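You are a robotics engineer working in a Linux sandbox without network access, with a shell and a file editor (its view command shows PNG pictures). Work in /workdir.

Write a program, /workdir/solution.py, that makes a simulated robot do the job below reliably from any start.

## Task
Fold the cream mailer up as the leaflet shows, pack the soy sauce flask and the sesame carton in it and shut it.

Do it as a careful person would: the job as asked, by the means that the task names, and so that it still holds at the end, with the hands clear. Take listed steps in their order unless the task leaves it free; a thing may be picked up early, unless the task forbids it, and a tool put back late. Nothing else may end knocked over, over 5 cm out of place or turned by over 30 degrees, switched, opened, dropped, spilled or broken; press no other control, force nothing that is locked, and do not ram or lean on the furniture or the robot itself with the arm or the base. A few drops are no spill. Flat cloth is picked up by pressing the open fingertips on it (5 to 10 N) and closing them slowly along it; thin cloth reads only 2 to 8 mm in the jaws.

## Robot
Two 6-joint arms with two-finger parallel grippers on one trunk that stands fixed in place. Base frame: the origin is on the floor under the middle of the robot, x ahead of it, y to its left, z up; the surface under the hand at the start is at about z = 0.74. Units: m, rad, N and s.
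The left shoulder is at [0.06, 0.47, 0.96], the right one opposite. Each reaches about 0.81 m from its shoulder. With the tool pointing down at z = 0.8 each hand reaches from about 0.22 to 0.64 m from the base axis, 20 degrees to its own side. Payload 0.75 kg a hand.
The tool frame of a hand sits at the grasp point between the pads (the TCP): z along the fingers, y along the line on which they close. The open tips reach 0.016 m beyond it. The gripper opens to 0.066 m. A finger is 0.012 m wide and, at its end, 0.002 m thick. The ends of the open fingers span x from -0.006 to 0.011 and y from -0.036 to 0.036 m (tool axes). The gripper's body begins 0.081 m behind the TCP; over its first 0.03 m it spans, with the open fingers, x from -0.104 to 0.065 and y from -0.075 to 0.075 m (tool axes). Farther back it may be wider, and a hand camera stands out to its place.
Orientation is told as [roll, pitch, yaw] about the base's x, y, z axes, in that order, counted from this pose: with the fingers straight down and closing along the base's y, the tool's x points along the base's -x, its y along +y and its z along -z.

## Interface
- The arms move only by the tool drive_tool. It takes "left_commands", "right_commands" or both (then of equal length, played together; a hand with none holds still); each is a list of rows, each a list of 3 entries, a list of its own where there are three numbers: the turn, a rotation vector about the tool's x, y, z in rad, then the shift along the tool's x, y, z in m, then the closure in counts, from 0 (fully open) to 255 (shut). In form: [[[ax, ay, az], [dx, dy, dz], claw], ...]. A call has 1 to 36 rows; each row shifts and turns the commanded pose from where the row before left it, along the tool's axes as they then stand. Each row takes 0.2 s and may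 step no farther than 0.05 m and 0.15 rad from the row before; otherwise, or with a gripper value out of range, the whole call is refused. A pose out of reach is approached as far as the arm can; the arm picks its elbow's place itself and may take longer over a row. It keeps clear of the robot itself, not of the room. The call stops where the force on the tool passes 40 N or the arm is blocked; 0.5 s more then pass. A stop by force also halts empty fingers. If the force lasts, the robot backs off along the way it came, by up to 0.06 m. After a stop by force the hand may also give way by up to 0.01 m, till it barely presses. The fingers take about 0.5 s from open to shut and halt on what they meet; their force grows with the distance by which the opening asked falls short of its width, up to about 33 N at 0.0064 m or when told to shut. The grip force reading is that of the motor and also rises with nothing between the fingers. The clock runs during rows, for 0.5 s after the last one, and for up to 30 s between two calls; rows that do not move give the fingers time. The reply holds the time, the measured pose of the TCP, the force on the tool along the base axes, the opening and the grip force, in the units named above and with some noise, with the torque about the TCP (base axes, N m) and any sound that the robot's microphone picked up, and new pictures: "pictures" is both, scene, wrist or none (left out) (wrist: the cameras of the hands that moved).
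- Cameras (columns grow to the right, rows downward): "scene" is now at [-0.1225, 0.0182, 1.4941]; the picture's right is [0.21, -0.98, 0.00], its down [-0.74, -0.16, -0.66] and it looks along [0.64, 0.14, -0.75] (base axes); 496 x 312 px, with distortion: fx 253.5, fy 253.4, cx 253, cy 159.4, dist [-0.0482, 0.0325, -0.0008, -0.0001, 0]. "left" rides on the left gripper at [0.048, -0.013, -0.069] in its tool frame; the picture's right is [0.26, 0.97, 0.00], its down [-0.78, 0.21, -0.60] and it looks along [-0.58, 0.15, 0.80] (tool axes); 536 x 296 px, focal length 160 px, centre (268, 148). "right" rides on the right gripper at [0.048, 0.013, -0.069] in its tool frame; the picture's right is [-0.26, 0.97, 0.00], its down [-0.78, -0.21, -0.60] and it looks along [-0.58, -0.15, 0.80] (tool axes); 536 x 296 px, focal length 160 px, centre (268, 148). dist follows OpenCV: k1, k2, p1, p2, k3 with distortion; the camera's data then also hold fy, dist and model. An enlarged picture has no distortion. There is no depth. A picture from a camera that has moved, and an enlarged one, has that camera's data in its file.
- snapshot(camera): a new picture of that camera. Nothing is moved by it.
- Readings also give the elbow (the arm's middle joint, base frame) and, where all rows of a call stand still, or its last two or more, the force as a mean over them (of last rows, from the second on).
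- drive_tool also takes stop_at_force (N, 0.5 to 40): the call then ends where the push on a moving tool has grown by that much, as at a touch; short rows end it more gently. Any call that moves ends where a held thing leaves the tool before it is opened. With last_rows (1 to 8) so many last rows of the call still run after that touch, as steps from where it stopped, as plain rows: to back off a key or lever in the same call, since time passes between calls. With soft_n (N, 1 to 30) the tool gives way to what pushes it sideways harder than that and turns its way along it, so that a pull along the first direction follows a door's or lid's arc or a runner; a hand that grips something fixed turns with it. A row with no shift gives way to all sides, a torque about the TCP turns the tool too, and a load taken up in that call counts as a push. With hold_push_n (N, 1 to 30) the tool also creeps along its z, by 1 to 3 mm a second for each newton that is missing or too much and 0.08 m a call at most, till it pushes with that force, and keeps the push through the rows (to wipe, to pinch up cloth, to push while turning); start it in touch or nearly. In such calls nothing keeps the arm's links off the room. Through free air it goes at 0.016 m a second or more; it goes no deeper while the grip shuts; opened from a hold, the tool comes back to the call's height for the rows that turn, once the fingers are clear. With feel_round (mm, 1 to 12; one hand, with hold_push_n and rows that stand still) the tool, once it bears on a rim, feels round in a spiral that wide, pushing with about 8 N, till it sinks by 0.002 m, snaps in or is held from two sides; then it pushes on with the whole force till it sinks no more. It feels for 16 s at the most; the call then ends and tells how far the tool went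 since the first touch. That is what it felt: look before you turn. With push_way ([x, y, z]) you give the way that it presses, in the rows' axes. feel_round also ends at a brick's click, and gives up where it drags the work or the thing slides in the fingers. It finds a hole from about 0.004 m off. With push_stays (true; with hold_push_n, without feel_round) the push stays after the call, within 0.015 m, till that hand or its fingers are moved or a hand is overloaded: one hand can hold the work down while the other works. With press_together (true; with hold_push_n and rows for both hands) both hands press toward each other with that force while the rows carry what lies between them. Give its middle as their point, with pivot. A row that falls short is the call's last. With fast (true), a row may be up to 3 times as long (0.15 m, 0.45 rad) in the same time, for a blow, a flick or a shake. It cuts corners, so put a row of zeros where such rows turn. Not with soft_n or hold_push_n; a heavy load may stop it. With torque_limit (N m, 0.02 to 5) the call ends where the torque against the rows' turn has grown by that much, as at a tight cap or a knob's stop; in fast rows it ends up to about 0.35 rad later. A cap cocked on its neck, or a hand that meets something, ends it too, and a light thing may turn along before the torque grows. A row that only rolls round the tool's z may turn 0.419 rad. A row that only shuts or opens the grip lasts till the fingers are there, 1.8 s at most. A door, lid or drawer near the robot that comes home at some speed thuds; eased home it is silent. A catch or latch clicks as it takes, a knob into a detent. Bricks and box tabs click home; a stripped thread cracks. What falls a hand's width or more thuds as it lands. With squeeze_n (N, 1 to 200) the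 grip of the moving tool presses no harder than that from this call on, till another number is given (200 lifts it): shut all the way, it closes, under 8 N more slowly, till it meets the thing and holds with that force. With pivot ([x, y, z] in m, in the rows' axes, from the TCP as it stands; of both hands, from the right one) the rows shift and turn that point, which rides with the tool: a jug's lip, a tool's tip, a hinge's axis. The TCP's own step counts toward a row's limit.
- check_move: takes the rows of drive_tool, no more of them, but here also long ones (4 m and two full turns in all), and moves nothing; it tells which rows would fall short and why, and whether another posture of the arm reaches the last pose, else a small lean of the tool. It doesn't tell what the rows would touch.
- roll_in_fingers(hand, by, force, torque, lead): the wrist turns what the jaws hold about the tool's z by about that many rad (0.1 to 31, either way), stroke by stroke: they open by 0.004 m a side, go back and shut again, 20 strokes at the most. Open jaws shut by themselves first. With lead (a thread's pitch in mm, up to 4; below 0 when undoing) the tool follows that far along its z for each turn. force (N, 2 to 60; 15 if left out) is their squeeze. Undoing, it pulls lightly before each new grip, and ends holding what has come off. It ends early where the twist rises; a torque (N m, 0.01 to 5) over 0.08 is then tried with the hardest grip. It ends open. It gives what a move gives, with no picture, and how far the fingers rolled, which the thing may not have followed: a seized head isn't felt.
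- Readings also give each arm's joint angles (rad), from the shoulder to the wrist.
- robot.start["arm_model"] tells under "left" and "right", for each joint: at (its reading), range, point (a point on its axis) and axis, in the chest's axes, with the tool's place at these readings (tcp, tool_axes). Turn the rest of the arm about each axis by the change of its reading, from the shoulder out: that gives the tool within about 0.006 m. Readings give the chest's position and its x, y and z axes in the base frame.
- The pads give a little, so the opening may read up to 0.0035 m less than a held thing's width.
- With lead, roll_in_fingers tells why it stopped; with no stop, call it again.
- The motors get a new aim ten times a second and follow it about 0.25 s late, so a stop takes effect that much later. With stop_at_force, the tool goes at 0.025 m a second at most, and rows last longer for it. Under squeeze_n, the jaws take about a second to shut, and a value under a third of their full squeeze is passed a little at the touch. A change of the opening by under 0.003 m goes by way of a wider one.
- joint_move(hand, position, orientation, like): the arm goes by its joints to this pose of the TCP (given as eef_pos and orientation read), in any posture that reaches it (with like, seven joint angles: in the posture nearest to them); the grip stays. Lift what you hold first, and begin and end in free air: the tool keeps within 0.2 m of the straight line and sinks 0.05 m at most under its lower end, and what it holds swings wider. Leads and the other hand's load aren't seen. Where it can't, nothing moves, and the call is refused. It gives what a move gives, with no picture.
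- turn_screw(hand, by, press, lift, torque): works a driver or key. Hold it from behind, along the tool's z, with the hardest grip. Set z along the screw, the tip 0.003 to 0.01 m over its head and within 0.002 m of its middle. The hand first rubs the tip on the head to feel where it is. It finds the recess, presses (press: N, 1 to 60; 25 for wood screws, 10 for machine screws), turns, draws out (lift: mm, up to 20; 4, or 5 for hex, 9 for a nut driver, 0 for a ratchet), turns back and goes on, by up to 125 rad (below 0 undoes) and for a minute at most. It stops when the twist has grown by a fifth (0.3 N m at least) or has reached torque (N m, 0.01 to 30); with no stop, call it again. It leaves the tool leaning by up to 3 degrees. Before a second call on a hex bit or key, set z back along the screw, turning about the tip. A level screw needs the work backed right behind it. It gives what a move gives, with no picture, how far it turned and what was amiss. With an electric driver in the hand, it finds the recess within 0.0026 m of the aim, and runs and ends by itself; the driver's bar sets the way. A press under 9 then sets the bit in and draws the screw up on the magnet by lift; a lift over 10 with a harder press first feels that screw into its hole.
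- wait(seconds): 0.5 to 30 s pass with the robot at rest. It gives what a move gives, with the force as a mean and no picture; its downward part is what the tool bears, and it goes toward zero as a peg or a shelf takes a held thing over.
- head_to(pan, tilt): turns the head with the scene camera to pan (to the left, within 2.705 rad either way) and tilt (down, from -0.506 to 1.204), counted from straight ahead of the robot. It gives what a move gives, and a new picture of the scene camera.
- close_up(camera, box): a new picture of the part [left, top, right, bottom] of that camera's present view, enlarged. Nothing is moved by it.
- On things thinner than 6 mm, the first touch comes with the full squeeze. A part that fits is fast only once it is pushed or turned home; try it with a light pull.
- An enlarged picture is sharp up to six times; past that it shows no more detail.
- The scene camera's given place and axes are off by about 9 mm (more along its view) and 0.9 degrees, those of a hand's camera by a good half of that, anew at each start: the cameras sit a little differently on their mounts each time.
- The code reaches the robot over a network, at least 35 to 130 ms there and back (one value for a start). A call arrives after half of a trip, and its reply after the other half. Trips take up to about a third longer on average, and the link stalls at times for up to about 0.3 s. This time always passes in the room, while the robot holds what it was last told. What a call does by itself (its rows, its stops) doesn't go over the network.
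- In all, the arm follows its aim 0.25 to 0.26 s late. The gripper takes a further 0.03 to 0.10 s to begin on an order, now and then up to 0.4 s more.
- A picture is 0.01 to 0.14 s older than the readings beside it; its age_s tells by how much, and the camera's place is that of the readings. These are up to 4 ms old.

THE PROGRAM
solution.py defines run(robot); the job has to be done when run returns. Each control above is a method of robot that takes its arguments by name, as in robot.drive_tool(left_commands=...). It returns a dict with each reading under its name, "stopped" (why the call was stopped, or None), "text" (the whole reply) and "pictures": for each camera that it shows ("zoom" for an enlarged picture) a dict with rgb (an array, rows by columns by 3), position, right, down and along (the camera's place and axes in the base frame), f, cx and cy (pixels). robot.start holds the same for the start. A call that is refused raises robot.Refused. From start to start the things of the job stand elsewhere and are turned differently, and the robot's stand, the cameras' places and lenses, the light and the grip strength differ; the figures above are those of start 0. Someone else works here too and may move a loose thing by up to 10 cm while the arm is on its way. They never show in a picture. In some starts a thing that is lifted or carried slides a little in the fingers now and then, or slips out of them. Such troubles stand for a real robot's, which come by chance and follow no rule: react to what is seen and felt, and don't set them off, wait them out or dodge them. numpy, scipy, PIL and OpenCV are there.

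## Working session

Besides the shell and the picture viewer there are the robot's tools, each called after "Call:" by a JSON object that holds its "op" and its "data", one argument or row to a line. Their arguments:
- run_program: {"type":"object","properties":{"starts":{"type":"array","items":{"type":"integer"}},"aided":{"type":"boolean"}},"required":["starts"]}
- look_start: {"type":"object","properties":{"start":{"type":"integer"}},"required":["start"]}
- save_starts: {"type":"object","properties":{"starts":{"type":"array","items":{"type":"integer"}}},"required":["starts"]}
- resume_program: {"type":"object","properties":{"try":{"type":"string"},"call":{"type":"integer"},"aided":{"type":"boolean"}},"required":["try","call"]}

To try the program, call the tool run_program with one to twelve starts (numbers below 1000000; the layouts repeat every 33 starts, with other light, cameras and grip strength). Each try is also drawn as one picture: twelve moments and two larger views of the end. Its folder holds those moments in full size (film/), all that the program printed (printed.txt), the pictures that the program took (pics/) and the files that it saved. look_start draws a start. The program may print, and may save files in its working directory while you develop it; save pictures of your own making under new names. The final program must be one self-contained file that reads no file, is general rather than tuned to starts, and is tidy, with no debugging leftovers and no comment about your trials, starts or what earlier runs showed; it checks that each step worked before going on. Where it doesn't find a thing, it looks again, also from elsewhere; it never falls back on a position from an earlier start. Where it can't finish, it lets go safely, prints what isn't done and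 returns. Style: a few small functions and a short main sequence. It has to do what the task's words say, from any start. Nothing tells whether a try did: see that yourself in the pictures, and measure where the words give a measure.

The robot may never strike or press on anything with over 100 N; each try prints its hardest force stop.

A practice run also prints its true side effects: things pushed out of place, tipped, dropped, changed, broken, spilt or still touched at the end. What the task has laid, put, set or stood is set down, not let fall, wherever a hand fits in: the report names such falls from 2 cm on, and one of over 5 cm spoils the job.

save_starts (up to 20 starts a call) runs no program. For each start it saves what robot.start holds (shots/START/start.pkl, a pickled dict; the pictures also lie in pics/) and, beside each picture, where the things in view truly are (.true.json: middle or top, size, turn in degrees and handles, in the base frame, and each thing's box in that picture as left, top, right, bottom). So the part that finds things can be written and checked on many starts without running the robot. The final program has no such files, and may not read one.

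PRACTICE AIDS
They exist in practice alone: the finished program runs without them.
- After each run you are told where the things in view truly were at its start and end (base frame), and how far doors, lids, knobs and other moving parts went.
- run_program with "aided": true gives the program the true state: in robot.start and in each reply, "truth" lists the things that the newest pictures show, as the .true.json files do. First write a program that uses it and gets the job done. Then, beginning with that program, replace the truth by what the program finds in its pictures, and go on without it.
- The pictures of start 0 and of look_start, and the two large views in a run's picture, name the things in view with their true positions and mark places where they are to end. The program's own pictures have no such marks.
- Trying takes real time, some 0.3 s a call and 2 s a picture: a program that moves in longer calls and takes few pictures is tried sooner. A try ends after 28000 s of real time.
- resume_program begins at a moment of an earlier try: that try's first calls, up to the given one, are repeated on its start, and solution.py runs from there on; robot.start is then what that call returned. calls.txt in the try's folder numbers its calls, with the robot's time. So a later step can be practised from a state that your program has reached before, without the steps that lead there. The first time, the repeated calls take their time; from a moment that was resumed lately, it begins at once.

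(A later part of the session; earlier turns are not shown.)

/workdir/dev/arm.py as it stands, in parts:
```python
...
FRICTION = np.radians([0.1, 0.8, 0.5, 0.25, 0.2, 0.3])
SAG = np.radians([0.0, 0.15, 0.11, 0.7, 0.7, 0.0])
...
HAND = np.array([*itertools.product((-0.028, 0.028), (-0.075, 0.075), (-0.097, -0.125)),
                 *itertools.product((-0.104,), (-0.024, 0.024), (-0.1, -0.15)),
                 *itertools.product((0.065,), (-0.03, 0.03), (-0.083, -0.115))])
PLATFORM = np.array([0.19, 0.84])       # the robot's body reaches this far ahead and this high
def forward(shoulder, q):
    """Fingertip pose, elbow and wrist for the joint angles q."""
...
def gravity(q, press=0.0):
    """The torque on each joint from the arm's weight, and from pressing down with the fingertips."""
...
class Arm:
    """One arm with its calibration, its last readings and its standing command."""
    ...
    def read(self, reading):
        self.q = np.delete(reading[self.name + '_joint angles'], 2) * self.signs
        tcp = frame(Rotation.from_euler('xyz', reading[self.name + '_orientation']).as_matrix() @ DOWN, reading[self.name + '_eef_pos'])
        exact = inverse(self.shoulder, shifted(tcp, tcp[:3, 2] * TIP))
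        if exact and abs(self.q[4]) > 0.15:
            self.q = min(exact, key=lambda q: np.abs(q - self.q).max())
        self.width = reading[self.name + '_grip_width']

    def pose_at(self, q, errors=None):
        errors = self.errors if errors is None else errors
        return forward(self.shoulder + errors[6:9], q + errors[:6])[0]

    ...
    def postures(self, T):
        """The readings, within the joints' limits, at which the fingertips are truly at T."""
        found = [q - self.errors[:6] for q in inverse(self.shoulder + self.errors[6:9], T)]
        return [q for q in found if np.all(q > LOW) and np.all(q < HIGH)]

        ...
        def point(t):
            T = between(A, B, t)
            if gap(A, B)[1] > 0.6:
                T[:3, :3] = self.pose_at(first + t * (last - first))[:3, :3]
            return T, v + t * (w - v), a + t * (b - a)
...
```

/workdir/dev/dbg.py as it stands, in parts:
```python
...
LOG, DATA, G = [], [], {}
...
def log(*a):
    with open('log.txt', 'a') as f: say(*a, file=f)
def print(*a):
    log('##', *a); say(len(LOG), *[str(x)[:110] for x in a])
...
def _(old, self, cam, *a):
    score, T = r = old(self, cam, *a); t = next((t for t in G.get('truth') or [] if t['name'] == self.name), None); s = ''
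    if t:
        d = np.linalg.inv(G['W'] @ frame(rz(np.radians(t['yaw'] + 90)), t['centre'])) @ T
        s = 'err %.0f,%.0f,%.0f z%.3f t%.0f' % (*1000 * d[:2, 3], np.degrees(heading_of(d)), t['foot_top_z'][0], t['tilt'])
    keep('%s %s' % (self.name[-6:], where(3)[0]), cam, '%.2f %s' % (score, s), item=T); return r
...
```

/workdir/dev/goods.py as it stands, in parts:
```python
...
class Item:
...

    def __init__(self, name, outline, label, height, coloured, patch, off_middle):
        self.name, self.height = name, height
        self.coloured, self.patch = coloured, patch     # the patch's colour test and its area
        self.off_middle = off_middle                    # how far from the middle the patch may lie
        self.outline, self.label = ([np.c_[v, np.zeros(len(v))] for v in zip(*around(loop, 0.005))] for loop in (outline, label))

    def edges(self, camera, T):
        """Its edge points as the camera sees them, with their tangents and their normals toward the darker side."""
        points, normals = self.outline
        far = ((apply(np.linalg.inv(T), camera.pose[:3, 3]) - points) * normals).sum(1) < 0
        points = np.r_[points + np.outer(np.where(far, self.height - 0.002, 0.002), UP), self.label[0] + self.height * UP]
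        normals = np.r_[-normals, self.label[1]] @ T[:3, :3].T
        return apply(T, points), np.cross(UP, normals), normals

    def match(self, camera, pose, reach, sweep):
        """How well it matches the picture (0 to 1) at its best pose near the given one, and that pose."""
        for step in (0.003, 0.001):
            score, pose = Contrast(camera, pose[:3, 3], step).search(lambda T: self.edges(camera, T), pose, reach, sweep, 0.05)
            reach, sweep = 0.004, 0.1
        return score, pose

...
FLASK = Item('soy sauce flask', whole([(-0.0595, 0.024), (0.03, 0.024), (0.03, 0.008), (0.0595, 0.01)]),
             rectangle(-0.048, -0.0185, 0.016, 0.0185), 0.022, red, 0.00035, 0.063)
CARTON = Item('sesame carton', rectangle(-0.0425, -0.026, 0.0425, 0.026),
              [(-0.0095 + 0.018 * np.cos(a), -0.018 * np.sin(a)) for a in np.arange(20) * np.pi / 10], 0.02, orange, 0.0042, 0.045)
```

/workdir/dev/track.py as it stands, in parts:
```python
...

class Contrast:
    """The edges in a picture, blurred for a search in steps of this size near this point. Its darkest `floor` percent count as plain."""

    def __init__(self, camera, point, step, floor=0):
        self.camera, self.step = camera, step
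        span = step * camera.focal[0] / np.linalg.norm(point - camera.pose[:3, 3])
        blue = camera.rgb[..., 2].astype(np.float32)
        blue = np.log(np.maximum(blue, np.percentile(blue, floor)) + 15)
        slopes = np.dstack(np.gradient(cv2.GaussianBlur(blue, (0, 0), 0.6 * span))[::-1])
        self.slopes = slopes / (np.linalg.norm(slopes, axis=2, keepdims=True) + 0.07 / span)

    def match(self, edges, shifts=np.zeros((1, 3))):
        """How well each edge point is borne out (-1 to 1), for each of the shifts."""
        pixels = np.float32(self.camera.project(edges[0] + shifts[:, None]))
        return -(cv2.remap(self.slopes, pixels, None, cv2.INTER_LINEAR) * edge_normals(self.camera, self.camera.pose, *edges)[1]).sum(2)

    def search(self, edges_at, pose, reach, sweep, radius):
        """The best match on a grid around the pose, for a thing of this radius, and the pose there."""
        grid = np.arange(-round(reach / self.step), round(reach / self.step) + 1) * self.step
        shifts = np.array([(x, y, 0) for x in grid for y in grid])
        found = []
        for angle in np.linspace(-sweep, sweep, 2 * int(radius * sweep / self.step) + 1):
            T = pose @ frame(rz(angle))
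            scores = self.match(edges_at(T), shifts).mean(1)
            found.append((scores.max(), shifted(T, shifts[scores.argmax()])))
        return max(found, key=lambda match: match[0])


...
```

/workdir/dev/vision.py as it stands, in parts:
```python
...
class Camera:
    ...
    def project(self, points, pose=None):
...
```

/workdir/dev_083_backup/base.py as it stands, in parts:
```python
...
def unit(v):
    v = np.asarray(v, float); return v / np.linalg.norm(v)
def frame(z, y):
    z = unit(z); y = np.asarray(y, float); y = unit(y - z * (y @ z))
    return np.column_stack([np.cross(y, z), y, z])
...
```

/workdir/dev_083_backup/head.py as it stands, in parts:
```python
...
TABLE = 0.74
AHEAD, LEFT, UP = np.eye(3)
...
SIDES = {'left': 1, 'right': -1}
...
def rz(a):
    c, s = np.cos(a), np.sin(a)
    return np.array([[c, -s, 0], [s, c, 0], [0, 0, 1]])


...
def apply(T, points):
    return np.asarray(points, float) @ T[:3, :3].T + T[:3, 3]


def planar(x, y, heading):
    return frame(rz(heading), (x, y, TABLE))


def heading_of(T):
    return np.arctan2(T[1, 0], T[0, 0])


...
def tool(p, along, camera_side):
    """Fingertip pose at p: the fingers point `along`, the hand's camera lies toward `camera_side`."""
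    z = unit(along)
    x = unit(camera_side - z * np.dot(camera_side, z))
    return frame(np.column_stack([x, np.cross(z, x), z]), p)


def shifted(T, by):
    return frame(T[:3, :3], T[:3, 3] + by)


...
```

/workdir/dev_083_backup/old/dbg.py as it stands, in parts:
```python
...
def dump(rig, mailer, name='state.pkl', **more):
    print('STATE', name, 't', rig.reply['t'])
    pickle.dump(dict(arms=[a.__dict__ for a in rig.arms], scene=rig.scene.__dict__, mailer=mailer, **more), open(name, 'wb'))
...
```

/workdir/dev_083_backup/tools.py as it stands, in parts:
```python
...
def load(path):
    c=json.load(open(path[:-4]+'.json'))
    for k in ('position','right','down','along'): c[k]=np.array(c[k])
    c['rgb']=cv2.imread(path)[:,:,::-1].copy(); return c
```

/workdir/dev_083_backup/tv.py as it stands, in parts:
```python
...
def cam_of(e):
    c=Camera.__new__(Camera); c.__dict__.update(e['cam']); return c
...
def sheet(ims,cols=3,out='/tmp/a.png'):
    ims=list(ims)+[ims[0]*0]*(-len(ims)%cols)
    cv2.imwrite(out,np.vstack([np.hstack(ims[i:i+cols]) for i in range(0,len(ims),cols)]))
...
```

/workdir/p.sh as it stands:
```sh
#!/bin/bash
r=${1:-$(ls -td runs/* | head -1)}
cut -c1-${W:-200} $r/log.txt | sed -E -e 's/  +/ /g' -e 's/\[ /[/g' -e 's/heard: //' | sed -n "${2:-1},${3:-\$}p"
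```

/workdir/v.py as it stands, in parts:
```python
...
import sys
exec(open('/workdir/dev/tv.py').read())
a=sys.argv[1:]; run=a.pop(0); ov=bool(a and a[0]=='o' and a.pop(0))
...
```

```bash
cd /workdir; export OMP_NUM_THREADS=1; cat > /tmp/t5.py <<'E'
import sys
exec(open('/workdir/dev/tv.py').read()); exec(open('/workdir/dev/goods.py').read())
cases=[]
for f in sorted(glob.glob('/workdir/runs/0[678]*/log.pkl')):
    try: LOG=pickle.load(open(f,'rb'))
    except Exception as e: continue
    for i,e in enumerate(LOG):
        if 'lies_at' in e['label'] and 'find' in LOG[i-1]['label']:
            t=next((t for t in e['truth'] if t['name'].endswith(e['label'].split()[0])),None)
            if t and t['tilt']>10: continue
            cases.append((f.split('/')[3],i,e['label'].split()[0],e['cam'],LOG[i-1]['item'],e['item'],e['hands'][1]))
pickle.dump(cases,open('/workdir/dev/pick_cases.pkl','wb')); print(len(cases))
ims=[]
for run,i,k,cam,T0,T1,hand in [c for c in cases if c[2]=='carton' and c[0].startswith('085')][:9]:
    c=cam_of({'cam':cam}); img=cv2.resize(c.rgb[...,::-1],None,fx=2,fy=2,interpolation=cv2.INTER_CUBIC)
    for T,col in ((T0,(255,0,0)),(T1,(0,0,255))):
        for p in c.project(CARTON.edges(c,T)[0]): cv2.circle(img,tuple(np.int32(2*p+0.5)),1,col,-1)
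    for s in (-1,1):
        for p in c.project([apply(hand[0],(0,s*hand[1]/2,0))-z*UP for z in (0,0.028)]): cv2.circle(img,tuple(np.int32(2*p+0.5)),3,(0,255,0),-1)
    img=img[60:440,360:760].copy(); cv2.putText(img,run,(3,14),0,0.5,(0,0,255),1); ims.append(img)
sheet(ims,4)
E
python3 /tmp/t5.py
```

```text
58
```

View /tmp/a.png

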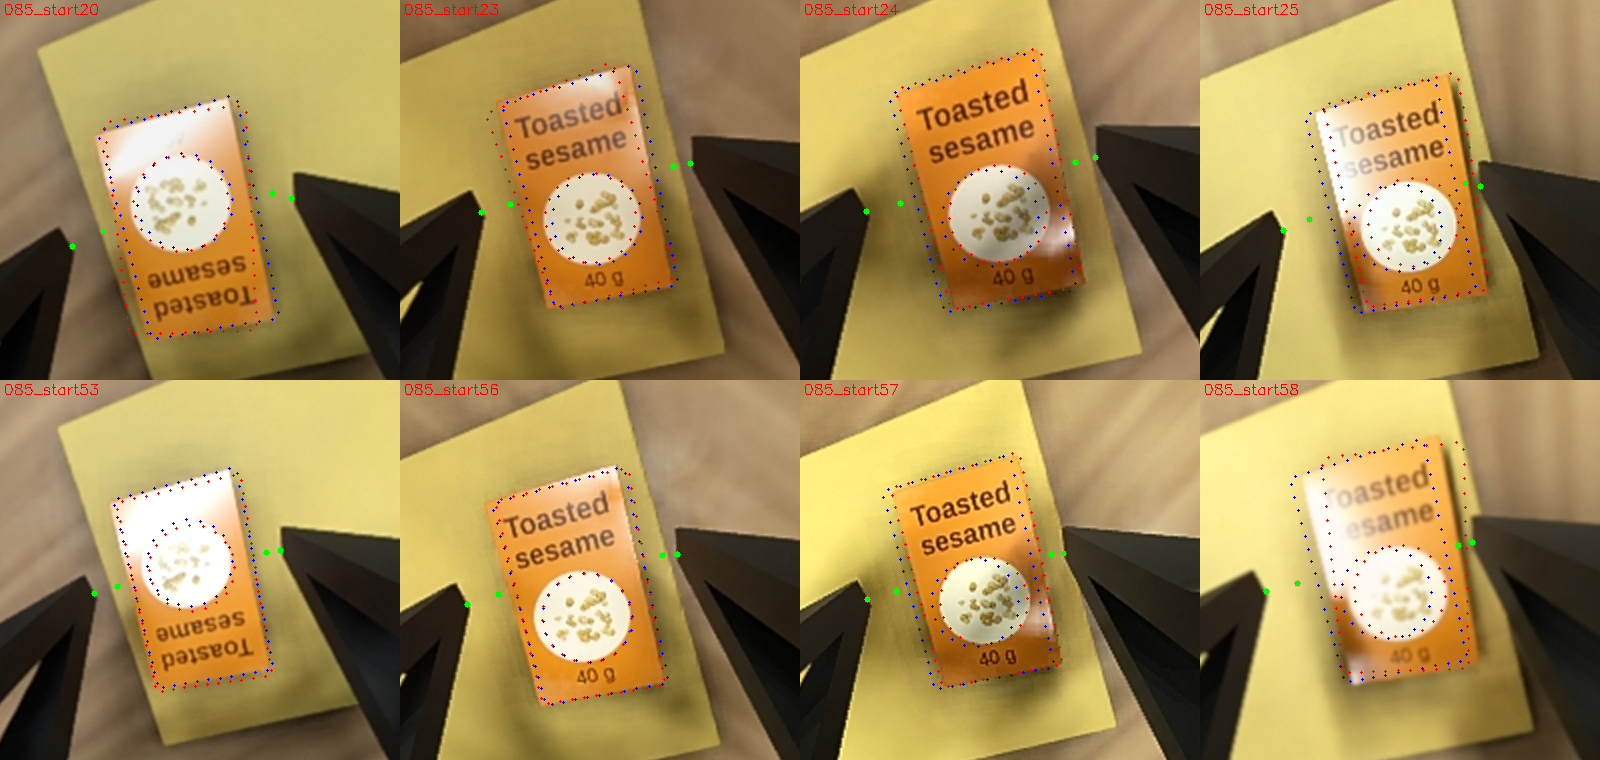

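```bash
cd /workdir; export OMP_NUM_THREADS=1; python3 - <<'E'
s=open('dev/track.py').read()
old=s[s.index('class Contrast:'):s.index("        self.slopes = slopes /")]
new='''class Contrast:
    """The edges in a picture, blurred for a search in steps of this size near this point.

    `tone` weighs the three colours; the darkest `floor` percent of the picture count as plain."""

    def __init__(self, camera, point, step, floor=0, tone=(0, 0, 1)):
        self.camera, self.step = camera, step
        span = step * camera.focal[0] / np.linalg.norm(point - camera.pose[:3, 3])
        shades = np.float32(np.log(np.maximum(camera.rgb, np.percentile(camera.rgb, floor, (0, 1))) + 15) @ tone)
        slopes = np.dstack(np.gradient(cv2.GaussianBlur(shades, (0, 0), 0.6 * span))[::-1])
'''
open('dev/track.py','w').write(s.replace(old,new))
s=open('dev/goods.py').read()
s=s.replace('''height, coloured, patch, off_middle):
        self.name, self.height = name, height
''','''height, tone, coloured, patch, off_middle):
        self.name, self.height = name, height
        self.tone = tone                                # the mix of colours in which it is darker than its label and the ground
''')
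s=s.replace('''            score, pose = Contrast(camera, pose[:3, 3], step).search(lambda T: self.edges(camera, T), pose, reach, sweep, 0.05)
''','''            contrast = Contrast(camera, pose[:3, 3], step, tone=self.tone)
            score, pose = contrast.search(lambda T: self.edges(camera, T), pose, reach, sweep, 0.05)
''')
s=s.replace("0.022, red, 0.00035","0.022, (0, 0, 1), red, 0.00035")
s=s.replace("np.pi / 10], 0.02, orange","np.pi / 10],\n              0.02, (-3, 3, 0), orange")
open('dev/goods.py','w').write(s)
E
cat > /tmp/t6.py <<'E'
import sys
exec(open('/workdir/dev/tv.py').read()); exec(open('/workdir/dev/goods.py').read())
cases=pickle.load(open('/workdir/dev/pick_cases.pkl','rb'))
ims=[]
for run,i,k,cam,T0,T1,hand in [c for c in cases if c[2]=='carton']:
    c=cam_of({'cam':cam})
    if c.focal[0]>200: continue
    s,T=CARTON.match(c,T0,0.018,0.2); d=np.linalg.inv(T0)@T
    h=np.linalg.inv(T0)@hand[0]
    print(run[:3]+run[9:],'%.2f'%s,'%.0f,%.0f,%.0f'%(*d[:2,3]*1000,np.degrees(heading_of(d))),'hand %.1f'%(h[1,3]*1000),end=' | ')
    img=cv2.resize(c.rgb[...,::-1],None,fx=2,fy=2,interpolation=cv2.INTER_CUBIC)
    for p in c.project(CARTON.edges(c,T)[0]): cv2.circle(img,tuple(np.int32(2*p+0.5)),1,(255,0,0),-1)
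    img=img[80:420,420:680].copy(); cv2.putText(img,run+' %.2f'%s,(3,14),0,0.5,(0,0,255),1); ims.append((s,img))
sheet([i for s,i in sorted(ims,key=lambda x:x[0])[:12]],6)
print()
# scene zooms
for f in sorted(glob.glob('/workdir/runs/0[78]*/log.pkl')):
    try: LOG=pickle.load(open(f,'rb'))
    except Exception: continue
    for i,e in enumerate(LOG):
        if e['label']=='carton find' and 'lies_at' in LOG[i+1]['label']:
            c=cam_of(e); T0=e['item']; s,T=CARTON.match(c,shifted(T0@frame(rz(1.0)),(0.01,0.02,0)),0.045,np.pi); d=np.linalg.inv(T0)@T
            print(f.split('/')[3][9:],'%.2f'%s,'%.0f,%.0f,%.0f'%(*d[:2,3]*1000,np.degrees(heading_of(d))),end=' | ')
E
python3 /tmp/t6.py
```

```text
0651000 0.77 1,-0,0 hand -1.0 | 0651001 0.69 -0,2,-1 hand 0.4 | 0651002 0.72 2,0,-0 hand -1.7 | 0651004 0.72 -1,1,-1 hand 0.7 | 0651006 0.75 3,-1,1 hand -1.8 | 0651007 0.69 2,1,-0 hand 0.1 | 0651009 0.63 -1,0,-0 hand 0.5 | 0651027 0.48 1,-0,-0 hand -1.5 | 06836 0.46 3,2,1 hand -0.3 | 06849 0.72 2,-2,-0 hand -0.3 | 072344 0.68 0,-0,-0 hand 1.3 | 072366 0.62 4,1,-0 hand -1.1 | 073331 0.69 2,-0,-0 hand -2.5 | 073341 0.58 2,1,-1 hand 0.9 | 0747 0.59 -1,-3,1 hand -1.8 | 076439 0.72 1,-0,0 hand -2.1 | 076445 0.74 1,1,-0 hand -0.3 | 076479 0.63 0,2,-0 hand -0.2 | 08520 0.59 -1,-3,-0 hand -0.9 | 08523 0.62 1,1,0 hand 0.0 | 08524 0.78 1,-3,1 hand -0.9 | 08525 0.52 -0,-6,-4 hand 2.5 | 08553 0.46 -1,-2,1 hand -0.6 | 08556 0.62 2,2,0 hand -0.3 | 08557 0.77 0,-4,1 hand -1.4 | 08558 0.43 -0,-6,-3 hand 1.5 | 
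344 0.72 -1,-0,-0 | 366 0.81 0,0,-0 | 331 0.79 0,-0,-0 | 341 0.80 0,0,-0 | 7 0.79 0,1,1 | 439 0.81 0,0,1 | 445 0.75 -0,1,-0 | 479 0.82 -1,1,-0 | 20 0.76 0,-1,1 | 23 0.81 -0,0,-0 | 24 0.81 1,-0,1 | 25 0.78 -0,-1,-0 | 53 0.76 0,-1,1 | 56 0.81 0,0,1 | 57 0.79 0,-0,-0 | 58 0.74 -0,-1,-0 | 58 0.35 0,0,180 | 58 0.38 0,0,1 | 58 0.40 0,-0,180 | 58 0.43 0,0,-0 | 
```

View /tmp/a.png

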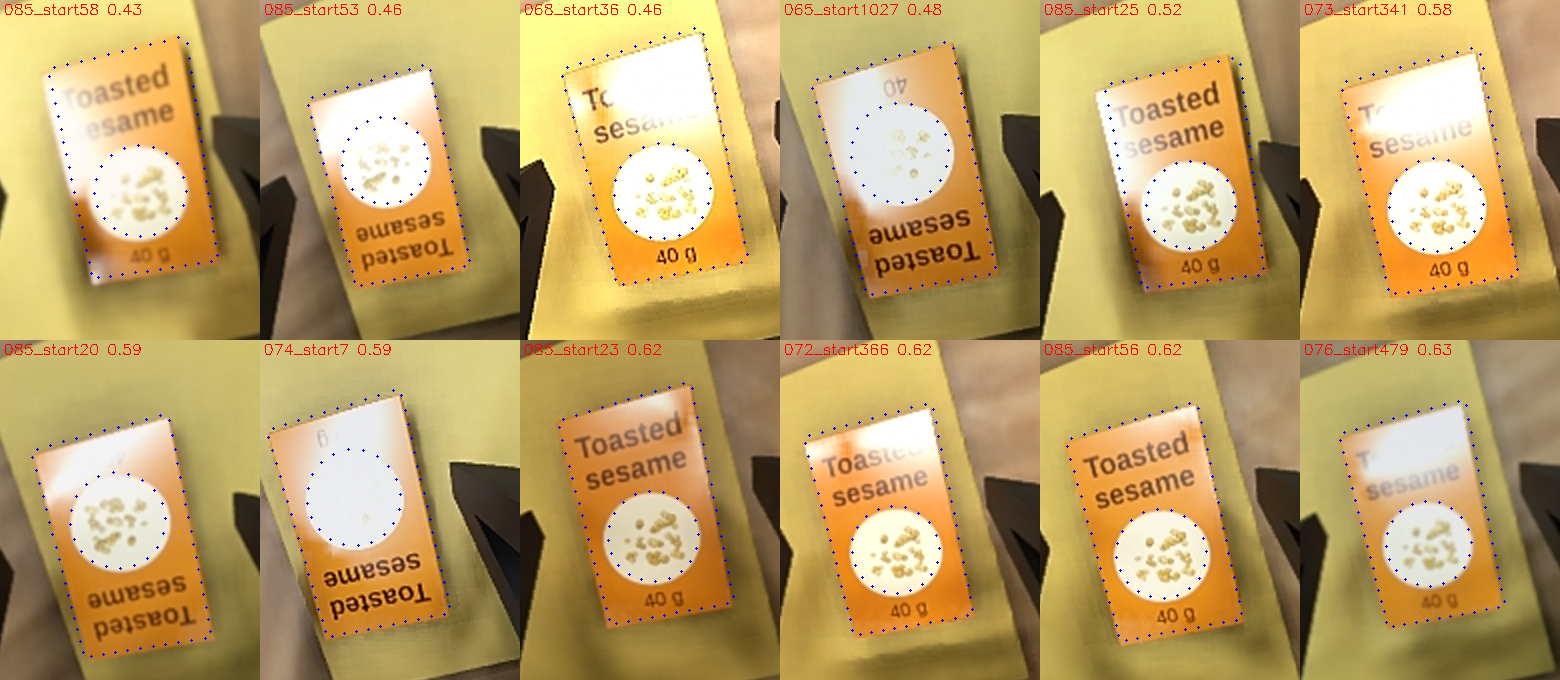

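```bash
cd /workdir; export OMP_NUM_THREADS=1; cat > /tmp/t7.py <<'E'
exec(open('/workdir/dev/tv.py').read())
for f in sorted(glob.glob('/workdir/runs/0[78]*/data.pkl')):
    try: D=[d for d in pickle.load(open(f,'rb')) if d[0]=='right']
    except Exception: continue
    sh=np.array([0.06,-0.47,0.96]); out=[]
    for a,b in zip(D,D[1:]):
        T=forward(sh,a[2])[0]
        if a[7]>0.064 and b[7]<0.06 and T[2,3]<0.79 and T[1,3]<-0.07:
            q=a[1]-a[6]+SAG*gravity(a[1]); A=forward(sh,q)[0]; d=T[:3,3]-A[:3,3]
            out.append('dz %.1f dy %.1f w %.0f'%(d[2]*1000,1000*d@A[:3,1],b[7]*1000))
    print(f.split('/')[3],*out[:3],sep=' | ')
E
python3 /tmp/t7.py; W=200 ./p.sh runs/085_start20 1 70 | grep -v 'LOOK calib'
```

```text
070_start10 | dz -1.1 dy -2.1 w 49 | dz -0.9 dy 1.9 w 50
070_start3 | dz -0.4 dy 1.3 w 49 | dz 0.3 dy 1.1 w 50
070_start5
070_start8 | dz 0.2 dy 1.8 w 49 | dz 0.6 dy 1.2 w 50
071_start19 | dz 0.6 dy 2.0 w 50 | dz 1.0 dy 0.3 w 50
071_start2 | dz -0.0 dy 1.0 w 50 | dz 0.3 dy -0.7 w 50
071_start5 | dz -2.6 dy 3.7 w 49
071_start6 | dz 0.9 dy 1.6 w 50 | dz -1.0 dy -1.0 w 50
072_start330
072_start331
072_start334 | dz -0.0 dy -1.9 w 50 | dz -1.3 dy -3.2 w 50
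072_start341 | dz 0.9 dy -1.3 w 49 | dz 0.7 dy -1.3 w 50
072_start343 | dz -1.2 dy 2.1 w 50 | dz -1.5 dy -3.3 w 50
072_start344 | dz -1.0 dy 2.0 w 50 | dz 0.4 dy 0.9 w 50
072_start345 | dz -1.9 dy -1.6 w 50 | dz -0.5 dy -2.1 w 50
072_start347 | dz -0.5 dy 0.4 w 49 | dz -1.1 dy -1.6 w 50
072_start348 | dz -1.3 dy -2.2 w 49 | dz -1.1 dy -1.8 w 52
072_start366 | dz -0.3 dy 1.1 w 50 | dz -1.7 dy -0.4 w 50
073_start18
073_start330 | dz 0.6 dy 1.1 w 50 | dz -1.5 dy -3.9 w 51
073_start331 | dz -1.4 dy -0.1 w 49 | dz -1.2 dy 1.7 w 50
073_start341 | dz -0.4 dy -1.5 w 50 | dz 1.5 dy -1.6 w 50
074_start18
074_start330
074_start7 | dz 0.4 dy 2.2 w 49 | dz -1.6 dy -1.0 w 50
075_start12 | dz -2.8 dy -2.5 w 50 | dz -1.2 dy 1.8 w 50
075_start18 | dz 0.2 dy -1.5 w 50 | dz -1.1 dy -1.1 w 52
075_start330 | dz -0.1 dy 3.4 w 50 | dz -0.3 dy -3.7 w 50
075_start411 | dz 0.4 dy -1.0 w 49 | dz -1.2 dy 2.5 w 50
076_start430 | dz 0.7 dy 1.1 w 49 | dz -0.1 dy 2.3 w 50
076_start435 | dz 1.1 dy 0.5 w 50 | dz -0.3 dy -0.5 w 50
076_start439 | dz 0.3 dy -1.8 w 50 | dz -1.3 dy 3.3 w 50
076_start445 | dz -0.8 dy 2.4 w 50 | dz 0.4 dy 1.0 w 51
076_start464
076_start470 | dz -1.1 dy 1.3 w 50 | dz -1.5 dy 3.1 w 50
076_start475 | dz 0.5 dy 1.2 w 49 | dz -0.8 dy -1.3 w 50
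076_start479 | dz 0.1 dy 0.0 w 49 | dz -0.1 dy -0.1 w 50
076_start499 | dz -3.6 dy -5.3 w 49 | dz -0.4 dy -0.1 w 50
076_start504 | dz 0.9 dy -0.6 w 53
076_start509 | dz -0.6 dy 1.8 w 49 | dz -0.2 dy 1.8 w 50
076_start514 | dz -0.2 dy 1.8 w 49 | dz -1.1 dy -1.0 w 50
077_start330 | dz 0.8 dy 2.0 w 50 | dz -1.2 dy -4.4 w 50
077_start435 | dz 0.3 dy -1.1 w 49 | dz -0.6 dy -2.1 w 50
077_start504 | dz 4.0 dy 0.2 w 52 | dz 0.5 dy -0.6 w 51
078_start330 | dz -0.2 dy 2.3 w 50 | dz -2.7 dy -4.1 w 51
078_start445 | dz 0.9 dy 1.0 w 50 | dz -0.2 dy -0.8 w 50
078_start504 | dz 0.7 dy 0.4 w 52 | dz -2.7 dy -4.5 w 51
079_start13 | dz -0.4 dy 0.9 w 49 | dz 1.2 dy -0.6 w 50
079_start18 | dz -2.0 dy -2.9 w 49 | dz -1.7 dy -2.5 w 52
079_start504 | dz 0.9 dy 0.7 w 52 | dz -0.1 dy -1.8 w 51 | dz 0.0 dy -0.9 w 50
079_start7 | dz 0.7 dy 1.4 w 50 | dz 0.8 dy -0.6 w 50
080_start529 | dz -0.0 dy 0.9 w 50 | dz 0.3 dy 0.1 w 49 | dz 0.3 dy 1.7 w 51
080_start531 | dz -0.4 dy 0.9 w 50 | dz -0.7 dy 0.9 w 50
080_start532 | dz -1.7 dy -3.1 w 49 | dz -1.7 dy -3.2 w 50
080_start534 | dz 0.9 dy -0.5 w 50 | dz -0.7 dy -1.4 w 50
080_start536 | dz -0.4 dy 2.0 w 49 | dz 0.6 dy 1.6 w 50
080_start537 | dz 3.4 dy 0.3 w 52 | dz 0.9 dy -1.7 w 50
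080_start538 | dz 0.9 dy -4.3 w 50 | dz -0.5 dy 1.1 w 50
080_start539 | dz -0.4 dy -0.4 w 50 | dz -0.4 dy 0.3 w 49 | dz -0.2 dy -1.2 w 50
080_start542 | dz -0.2 dy 1.1 w 49 | dz -2.3 dy 2.7 w 50
080_start546 | dz -0.3 dy -3.0 w 49 | dz -2.3 dy -2.3 w 51
081_start18 | dz -1.6 dy -1.2 w 50 | dz -2.3 dy -2.3 w 52
081_start7 | dz -1.8 dy 1.7 w 49 | dz -0.5 dy -3.0 w 50
085_start20 | dz 1.1 dy 0.5 w 49 | dz -0.3 dy -0.3 w 50
085_start23 | dz 1.7 dy -0.7 w 49 | dz -0.6 dy 0.1 w 50
085_start24 | dz -0.4 dy 1.1 w 49 | dz 0.1 dy 1.5 w 50
085_start25 | dz 0.2 dy 1.0 w 49 | dz -0.4 dy 0.5 w 50
085_start53 | dz 0.2 dy 0.2 w 49 | dz -0.7 dy -0.4 w 50
085_start56 | dz 1.7 dy -0.4 w 50 | dz -1.6 dy 0.9 w 50
085_start57 | dz -0.2 dy 1.0 w 49 | dz -0.2 dy 1.7 w 49 | dz -1.7 dy 1.3 w 50
085_start58 | dz 0.6 dy 0.9 w 50 | dz 0.9 dy 3.6 w 19 | dz -1.2 dy -2.4 w 19
 cal left [0.7 0.9 0.5 1.8 2.5 1.3 1. ] [-0.3 0.2 0.1 2.3 1.3 -0.7] [43. 23. 2.]
 STOP stopped (right ): the arm was blocked ( on the robot's body); the comm
## calibrate: a move was stopped: stopped (right hand): the arm was blocked (hand on the robot's body); the commanded pose is now the measured one
3 before let_go 38s d=0,-0,0.1 t0 | L8,242,265 w65.7 R-40,-153,74 w66.1 
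 STOP stopped (right ): the arm was blocked ( on the robot's body); the comm
## calibrate: a move was stopped: stopped (right hand): the arm was blocked (hand on the robot's body); the commanded pose is now the measured one
5 before let_go 58s d=0,-0,0.1 t0 | L11,235,260 w65.7 R-36,-153,68 w66.0 
## calibrate: it found no way there; nothing moved
7 before let_go 75s d=0,-0,0.1 t0 | L11,235,260 w65.7 R-28,-116,71 w66.1 
 cal right [0.8 0.3 0.7 0.8 0.8 0.5 0.5] [0.7 0.1 0.2 -2.9 1.7 3.4] [1. 8. -1.]
 place [0.43 0.18] -15.0 ease 0.31 clear 0.036 from 0.31
 place [0.39 0.18] -13.0 ease 0.20 clear 0.024 from 0.20
 place [0.355 0.115] 13.0 ease 0.22 clear 0.053 from 0.22
10 LOOK take_wall_by_ear:1047 106s d=0,0,0.0 t0 | L11,236,261 w65.7 fit 0.79 lbe?0 b?0 
11 LOOK raise_ear:983 115s d=0,0,0.0 t0 | L90,119,71 w65.7 fit 0.78 
12 LOOK raise_ear:996 128s d=-0,-0,0.2 t0 lbe=4 | L91,135,88 w65.6 fit 0.79 lbe?5 
 bite -2.4 False 47.1
13 LOOK take_wall_by_ear:1047 128s d=-0,-0,0.2 t0 | L91,135,88 w65.6 fit 0.76 lbe?5 b?0 
14 LOOK raise_ear:983 130s d=-0,-0,0.2 t0 | L90,120,73 w65.6 fit 0.76 
15 LOOK raise_ear:996 142s d=0,-0,0.4 t0 lbe=30 | L88,131,89 w66.2 fit 0.75 lbe?30 
 bite -3.1 True 50.3
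16 LOOK raise_wall:1065 178s d=0,0,0.6 t0 lbe=4 b=87 | L49,181,79 w45.3 fit 0.87 b?87 
17 LOOK take_wall_by_ear:1047 178s d=-0,0,0.6 t0 | L48,181,79 w45.3 fit 0.87 lfe?1 f?-1 
18 LOOK raise_ear:983 184s d=0,0,0.4 t0 | L-89,119,73 w65.8 fit 0.92 
19 LOOK raise_ear:996 196s d=0,1,0.5 t0 lfe=12 | L-90,131,87 w65.9 fit 0.87 lfe?12 
 bite -2.4 False 47.0
20 LOOK take_wall_by_ear:1047 196s d=0,1,0.5 t0 | L-90,131,87 w65.9 fit 0.86 lfe?12 f?-1 
21 LOOK raise_ear:983 199s d=0,1,0.3 t0 | L-90,118,72 w65.9 fit 0.92 
22 LOOK raise_ear:996 212s d=-0,0,0.2 t0 lfe=35 b=83 | L-90,129,88 w65.6 fit 0.88 lfe?31 
 bite -3.1 True 48.5
23 LOOK raise_wall:1065 246s d=0,0,0.4 t0 lfe=4 f=88 rfe=-12 | L-49,177,80 w44.4 fit 0.87 f?87 
24 LOOK fold_left_ears:1115 246s d=0,0,0.4 t0 | L-49,177,80 w44.4 fit 0.89 
25 LOOK hold_panel:1076 252s d=0,0,0.5 t0 rbe=-12 | L-50,177,80 w44.4 R0,-190,103 w66.1 fit 0.89 
26 LOOK hold_panel:1078 256s d=-0,0,0.4 t0 | L-51,175,81 w44.4 R-1,-190,4 w66.1 fit 0.86 
27 LOOK fold_left_ears:1121 273s d=0,0,0.1 t0 lbe=91 | L30,162,104 w0.2 R-1,-190,4 w66.1 fit 0.86 lbe?90 
28 LOOK fold_left_ears:1121 288s d=0,0,0.1 t0 lfe=95 | L-29,162,104 w0.2 R-1,-190,4 w66.1 fit 0.86 lfe?96 
29 LOOK raise_left_side:1174 293s d=1,0,-0.1 t0 f=74 b=71 | L-28,163,105 w0.2 fit 0.89 lo?1 
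30 LOOK take_lid:1139 296s d=1,0,-0.2 t0 | L-27,163,105 w0.2 R103,-172,175 w66.1 fit 0.90 
31 LOOK raise_left_side:1179 301s d=1,0,0.2 t1 b=80 | L-29,163,106 w0.2 R84,-63,134 w1.4 fit 0.89 
32 LOOK raise_left_side:1193 322s d=1,0,0.2 t0 lo=48 | L-17,194,129 w39.6 R71,-170,151 w39.5 fit 0.91 lo?49 
33 LOOK roll_left_side:1283 322s d=0,0,0.2 t0 | L-17,194,129 w39.6 R70,-170,151 w39.5 fit 0.91 lo?49 
34 LOOK hold_panel:1076 327s d=1,0,0.2 t0 | L-16,194,131 w39.6 R-2,-189,103 w65.8 fit 0.91 
35 LOOK hold_panel:1078 331s d=1,0,0.3 t0 | L-15,194,132 w39.6 R0,-188,5 w65.8 fit 0.88 
36 LOOK nudge_front:1205 336s d=1,-0,0.2 t0 f=88 | L-90,48,131 w0.0 R0,-188,5 w65.8 fit 0.84 
37 roll:1272 345s d=1,-0,0.2 t0 lt=98 lo=90 li=40 | L-22,86,43 w30.9 R0,-188,4 w65.8 
 STOP row 10 (left ): the held thing left the tool; the commanded pose is no
38 latch:1242 350s d=0,-0,0.4 t0 lfe=90 li=100 lt=80 | L-17,95,29 w12.0 R0,-188,4 w65.8 
39 latch:1245 351s d=0,-0,0.4 t0 | L-17,95,29 w8.9 R0,-188,4 w65.8 click, click
 STOP row 5 (left ): the force on the tool passed its limit at 40 N (the rea
40 FAILED latch:1248 353s d=2,1,-0.3 t1 lt=84 b=86 | L-17,95,18 w9.5 R0,-188,5 w65.8 
## roll_left_side: a move was stopped: stopped in row 5 (left hand): the force on the tool passed its limit at 40 N (the readings are from after the stop); the commanded pose is now the measured one
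41 before let_go 353s d=2,1,-0.3 t1 | L-17,95,18 w9.5 R0,-188,5 w65.8 
42 LOOK roll_left_side:1283 364s d=1,0,0.1 t0 li=96 | L-153,242,263 w34.3 fit 0.82 lo?91 lfe?94 lt?46 li?56 
43 LOOK hold_panel:1076 370s d=1,1,-0.0 t0 | L-153,242,264 w34.3 R0,-189,104 w65.8 fit 0.83 lt?46 
44 LOOK hold_panel:1078 374s d=1,0,0.2 t0 | L-154,239,265 w34.3 R-1,-192,5 w65.8 fit 0.77 li?56 
45 LOOK nudge_front:1205 380s d=1,0,0.1 t0 | L-92,49,131 w0.0 R-1,-192,5 w65.8 fit 0.76 lfe?95 lt?47 li?57 
46 roll:1270 382s d=1,0,0.2 t0 | L-16,79,37 w62.5 R-1,-192,5 w65.8 
47 latch:1242 385s d=1,0,0.2 t0 | L-17,93,28 w12.4 R-1,-192,5 w65.8 
48 latch:1245 386s d=0,0,0.2 t0 | L-17,95,29 w9.5 R-1,-192,5 w65.8 
49 latch:1248 388s d=0,0,0.4 t0 lt=88 | L-20,95,12 w9.8 R-1,-192,5 w65.8 
50 latch:1250 390s d=0,0,0.4 t0 li=92 | L-20,95,10 w12.4 R-1,-192,5 w65.8 
51 latch:1253 391s d=0,0,0.4 t0 | L-17,93,31 w12.2 R-1,-192,5 w65.8 
52 latch:1245 392s d=0,0,0.2 t0 | L-17,95,31 w9.1 R-1,-192,5 w65.8 
```

```bash
cd /workdir; export OMP_NUM_THREADS=1; cat > /tmp/t7.py <<'E'
exec(open('/workdir/dev/tv.py').read())
R=[];Q=[]
sh=np.array([0.06,-0.47,0.96])
def err(a):
    q=a[1]-a[6]+SAG*gravity(a[1]); A=forward(sh,q)[0]; d=forward(sh,a[2])[0][:3,3]-A[:3,3]
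    J=np.array([(forward(sh,q+(a[2]-q)*e)[0][:3,3]-A[:3,3])@A[:3,1] for e in np.eye(6)])
    return 1000*d@A[:3,1],J*1000
for f in sorted(glob.glob('/workdir/runs/0[78]*/data.pkl')):
    try: D=[d for d in pickle.load(open(f,'rb')) if d[0]=='right']
    except Exception: continue
    for h,a,b in zip(D,D[1:],D[2:]):
        T=forward(sh,a[2])[0]
        if a[7]>0.064 and b[7]<0.06 and T[2,3]<0.79 and T[1,3]<-0.07:
            R.append((err(h)[0],err(a)[0])); Q.append(err(a)[1])
            if abs(R[-1][1])>3.2: print(f.split('/')[3],np.array(R[-1]),err(h)[1],Q[-1],'lead',a[6]/FRICTION,'dq',np.degrees(a[2]-h[2]))
R=np.array(R); print(len(R),R.std(0),np.corrcoef(R.T)[0,1],(R[:,1]-R[:,0]).std(),np.polyfit(R[:,0],R[:,1],1)); print(np.sqrt((np.array(Q)**2).mean(0)))
E
python3 /tmp/t7.py
```

```text
071_start5 [1.4 3.7] [-0.3 -1.3  5.5 -0.2 -2.3  0. ] [-0.3 -0.1  4.4 -0.1 -0.1  0. ] lead [ 1.   1.   0.7 -1.  -1.   1. ] dq [-0.   4.8  0.  -1.2 -3.4  2.5]
072_start343 [-2.1 -3.3] [-0.5  0.5 -2.5  0.   0.4  0. ] [-0.5  0.  -2.1 -0.1 -0.6  0. ] lead [ 1.   1.   0.6  1.  -1.  -1. ] dq [ 0.   6.   0.1  7.2 -4.  -8.2]
073_start330 [-2.  -3.9] [-0.1  1.1 -3.3  0.   0.1  0. ] [-0.4  0.9 -4.6  0.   0.3  0. ] lead [ 1.   1.   0.5  1.  -1.  -1. ] dq [ 0.1  5.3  0.4  4.5 -4.2 -5.6]
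075_start330 [3.  3.4] [ 1.4 -0.8  2.8  0.2 -0.5  0. ] [ 1.6 -0.2  1.7 -0.4  0.7  0. ] lead [ 1.   1.   0.5 -1.  -1.   1. ] dq [ 0.   4.7 -0.2 -0.3 -3.7  0.8]
075_start330 [-1.3 -3.7] [ 0.   0.3 -2.3 -0.1  0.7  0. ] [-0.3  0.6 -2.5 -0.  -1.5  0. ] lead [ 1.   1.   0.6  1.  -1.  -1. ] dq [ 0.   5.   0.2  4.5 -3.6 -5.6]
076_start439 [2.  3.3] [ 0.3 -0.5  1.5  0.3  0.4  0. ] [0.4 0.4 1.6 0.3 0.6 0. ] lead [ 1.   1.   0.6 -1.  -1.   1. ] dq [ 0.   5.6  0.2 -1.1 -4.8  2.6]
076_start499 [-4.  -5.3] [-0.1  1.1 -6.9  0.3  1.6  0. ] [-0.1 -0.2 -5.3 -0.   0.4  0. ] lead [ 1.   1.   0.7  1.  -1.  -1. ] dq [ 0.   5.2 -0.1  1.6 -3.9 -2.7]
077_start330 [-2.5 -4.4] [-1.   0.4 -1.7  0.  -0.3  0. ] [-1.1  0.7 -4.1 -0.1  0.2  0. ] lead [ 1.   1.   0.5  1.  -1.  -1. ] dq [ 0.   5.   0.6  4.8 -4.3 -5.9]
078_start330 [-3.1 -4.1] [-0.6  1.  -3.9 -0.2  0.6  0. ] [-0.3 -0.1 -3.  -0.1 -0.7  0. ] lead [ 1.   1.   0.5  1.  -1.  -1. ] dq [-0.   5.5 -0.1  4.3 -3.8 -5.1]
078_start504 [-2.8 -4.5] [-0.1  1.  -5.6  0.   1.9  0. ] [-0.2 -0.1 -3.2  0.  -1.1  0. ] lead [ 1.   1.   0.8  1.  -1.  -1. ] dq [ 0.   5.  -0.2  1.5 -3.2 -2.5]
080_start532 [-2.2 -3.2] [-0.2  0.4 -3.2 -0.2  1.   0. ] [-0.3 -0.1 -3.8  0.4  0.6  0. ] lead [ 1.   1.   0.6  1.  -1.  -1. ] dq [ 0.   6.3  0.3  5.  -4.6 -6.8]
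080_start538 [-3.1 -4.3] [ 0.2  0.6 -3.3  0.1 -0.7  0. ] [ 0.2  1.2 -4.   0.1 -1.7  0. ] lead [ 1.   1.   0.6  1.  -1.  -1. ] dq [-0.   4.9  0.3  2.1 -4.  -3.5]
085_start58 [-1.4  3.6] [-0.2  0.5 -2.1  0.   0.5  0. ] [1.8 0.  1.1 0.  0.6 0. ] lead [ 1.   1.   0.8  1.  -1.  -1. ] dq [-0.4  5.7 -0.3  5.2 -4.3 -6.7]
085_start58 [-1.5 -4.7] [ 0.7  0.5 -4.4 -0.1  1.7  0. ] [ 0.1 -0.3 -4.9  0.   0.3  0. ] lead [ 1.   1.   0.8  1.  -1.  -1. ] dq [ 0.1  5.6  0.3  4.4 -3.9 -5.7]
134 [1.4 2. ] 0.8300285743771418 1.103776652875743 [ 1.1 -0. ]
[0.7 0.4 1.8 0.4 0.7 0. ]
```

```bash
cd /workdir; export OMP_NUM_THREADS=1; cat > /tmp/t8.py <<'E'
exec(open('/workdir/dev/tv.py').read())
L=pickle.load(open('/workdir/dev/layouts.pkl','rb'))
start=pickle.load(open(f'/workdir/shots/0/start.pkl','rb'))
def vp(arm, M, xmin):
    centre = M[:3, 3]
    toward = unit((centre - arm.shoulder) * (1, 1, 0))
    across = np.cross(UP, toward)
    for pitch, sway, roll, height in ((0.1, 0, 0, 0.10), (0.2, 0.5, -1.2, 0.07), (0.0, -0.5, 1.2, 0.07), (0.5, 0.45, 1.5, 0.07),
                                      (0.5, -0.45, -1.5, 0.07), (-0.2, 0, 0.7, 0.13), (0.35, 0, -0.5, 0.06)):
        along = unit(np.tan(pitch) * toward + np.tan(sway) * across - UP)
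        poses = [tool(np.maximum(centre + height * UP + out * toward,(xmin,-9,0)), along, rz(roll) @ -toward) for out in np.arange(0.04, -0.4, -0.01)]
        yield from [T for T in poses if arm.postures(shifted(T, 0.03 * toward))][:1]
H=np.r_[HAND,[(0,0.036,0),(0,-0.036,0)]]
for n,l in L.items():
    m=l['cream mailer']; M=planar(*m['centre'][:2],np.radians(m['yaw']+90))
    if m['centre'][0]>0.345 and n not in (9,0): continue
    print(n,m['centre'][:2],end=' ')
    for name in SIDES:
        arm=Arm(name,start)
        for xmin in (0,0.32):
            P=tool((0.30, 0.45 * arm.side, 1.0), -UP, -AHEAD)
            qs=[max(arm.postures(T),key=lambda q:q[4]) for T in [P,*vp(arm,M,xmin),P]]
            ends=np.concatenate([apply(arm.pose_at(q),H) for q in qs])
            pts=np.concatenate([apply(arm.pose_at(a+t*(b-a)),H) for a,b in zip(qs,qs[1:]) for t in np.linspace(0,1,20)])
            print('| %s %d: room %3.0f/%3.0f far %3.0f low %2.0f y %4.0f'%(name[0],len(qs)-2,1000*(ends[:,::2]-PLATFORM).max(1).min(),1000*(pts[:,::2]-PLATFORM).max(1).min(),1000*(pts[:,0].max()-M[0,3]),1000*(pts[:,2].min()-TABLE),1000*(arm.pose_at(qs[1])[1,3]-M[1,3])),end=' ')
    print()
E
python3 /tmp/t8.py
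```

```text
0 [0.381, 0.134] | l 7: room  86/ 86 far 178 low 32 y  -29 | l 7: room  86/ 86 far 178 low 32 y  -29 | r 7: room  16/ 14 far 169 low 34 y  -88 | r 7: room  16/ 14 far 169 low 34 y  -88 
3 [0.301, 0.162] | l 7: room  19/ 19 far 180 low 28 y  -32 | l 7: room  19/ 19 far 180 low 28 y  -32 | r 7: room  -0/ -0 far 224 low 34 y  -93 | r 7: room   8/  8 far 235 low 34 y -112 
7 [0.321, 0.211] | l 7: room  26/ 26 far 177 low 27 y  -28 | l 7: room  26/ 26 far 177 low 27 y  -28 | r 7: room  -1/ -1 far 206 low 34 y -140 | r 7: room   8/  8 far 216 low 34 y -159 
8 [0.331, 0.117] | l 7: room  38/ 38 far 180 low 31 y  -32 | l 7: room  38/ 38 far 180 low 31 y  -32 | r 7: room   8/  8 far 205 low 34 y  -64 | r 7: room  11/  9 far 205 low 34 y  -64 
9 [0.471, 0.287] | l 7: room 160/146 far 169 low 31 y  -16 | l 7: room 160/146 far 169 low 31 y  -16 | r 7: room  20/ 17 far  78 low 34 y -246 | r 7: room  20/ 17 far  78 low 34 y -246 
11 [0.345, 0.142] | l 7: room  51/ 51 far 179 low 31 y  -30 | l 7: room  51/ 51 far 179 low 31 y  -30 | r 7: room   8/  8 far 190 low 34 y  -82 | r 7: room  12/  9 far 190 low 34 y  -91 
12 [0.297, 0.103] | l 7: room  16/ 16 far 180 low 31 y  -34 | l 7: room  17/ 17 far 181 low 31 y  -34 | r 7: room   8/  8 far 235 low 34 y  -37 | r 7: room   8/  8 far 237 low 34 y  -55 
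14 [0.274, 0.127] | l 7: room  -1/ -2 far 186 low 29 y  -34 | l 7: room  16/ 16 far 204 low 29 y  -34 | r 7: room  -1/ -4 far 254 low 34 y  -47 | r 7: room   8/  8 far 263 low 34 y  -75 
15 [0.319, 0.122] | l 7: room  26/ 26 far 180 low 31 y  -32 | l 7: room  26/ 26 far 180 low 31 y  -32 | r 7: room   8/  8 far 213 low 34 y  -64 | r 7: room  10/  9 far 216 low 34 y  -73 
18 [0.337, 0.267] | l 7: room  43/ 40 far 171 low 27 y  -24 | l 7: room  43/ 40 far 171 low 27 y  -24 | r 7: room  -1/ -1 far 188 low 34 y -197 | r 7: room   8/  8 far 200 low 34 y -215 
19 [0.28, 0.176] | l 7: room   4/  1 far 180 low 27 y  -32 | l 7: room  17/ 17 far 196 low 28 y  -32 | r 7: room  -1/ -6 far 245 low 34 y  -95 | r 7: room   8/  8 far 258 low 34 y -123 
20 [0.279, 0.213] | l 7: room   4/ -1 far 179 low 27 y  -30 | l 7: room  17/ 10 far 194 low 27 y  -30 | r 7: room  -1/ -6 far 240 low 34 y -133 | r 7: room   8/  8 far 258 low 34 y -162 
21 [0.268, 0.127] | l 7: room  -1/ -5 far 190 low 29 y  -34 | l 7: room  15/ 15 far 211 low 29 y  -34 | r 7: room  -1/ -6 far 257 low 34 y  -47 | r 7: room   8/  8 far 269 low 34 y  -76 
23 [0.34, 0.068] | l 7: room  43/ 43 far 180 low 34 y  -33 | l 7: room  43/ 43 far 180 low 34 y  -33 | r 7: room  12/ 11 far 203 low 34 y  -27 | r 7: room  15/ 12 far 203 low 34 y  -27 
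25 [0.308, 0.206] | l 7: room  25/ 22 far 178 low 27 y  -29 | l 7: room  25/ 22 far 178 low 27 y  -29 | r 7: room  -1/ -4 far 218 low 34 y -131 | r 7: room   8/  8 far 226 low 34 y -160 
```

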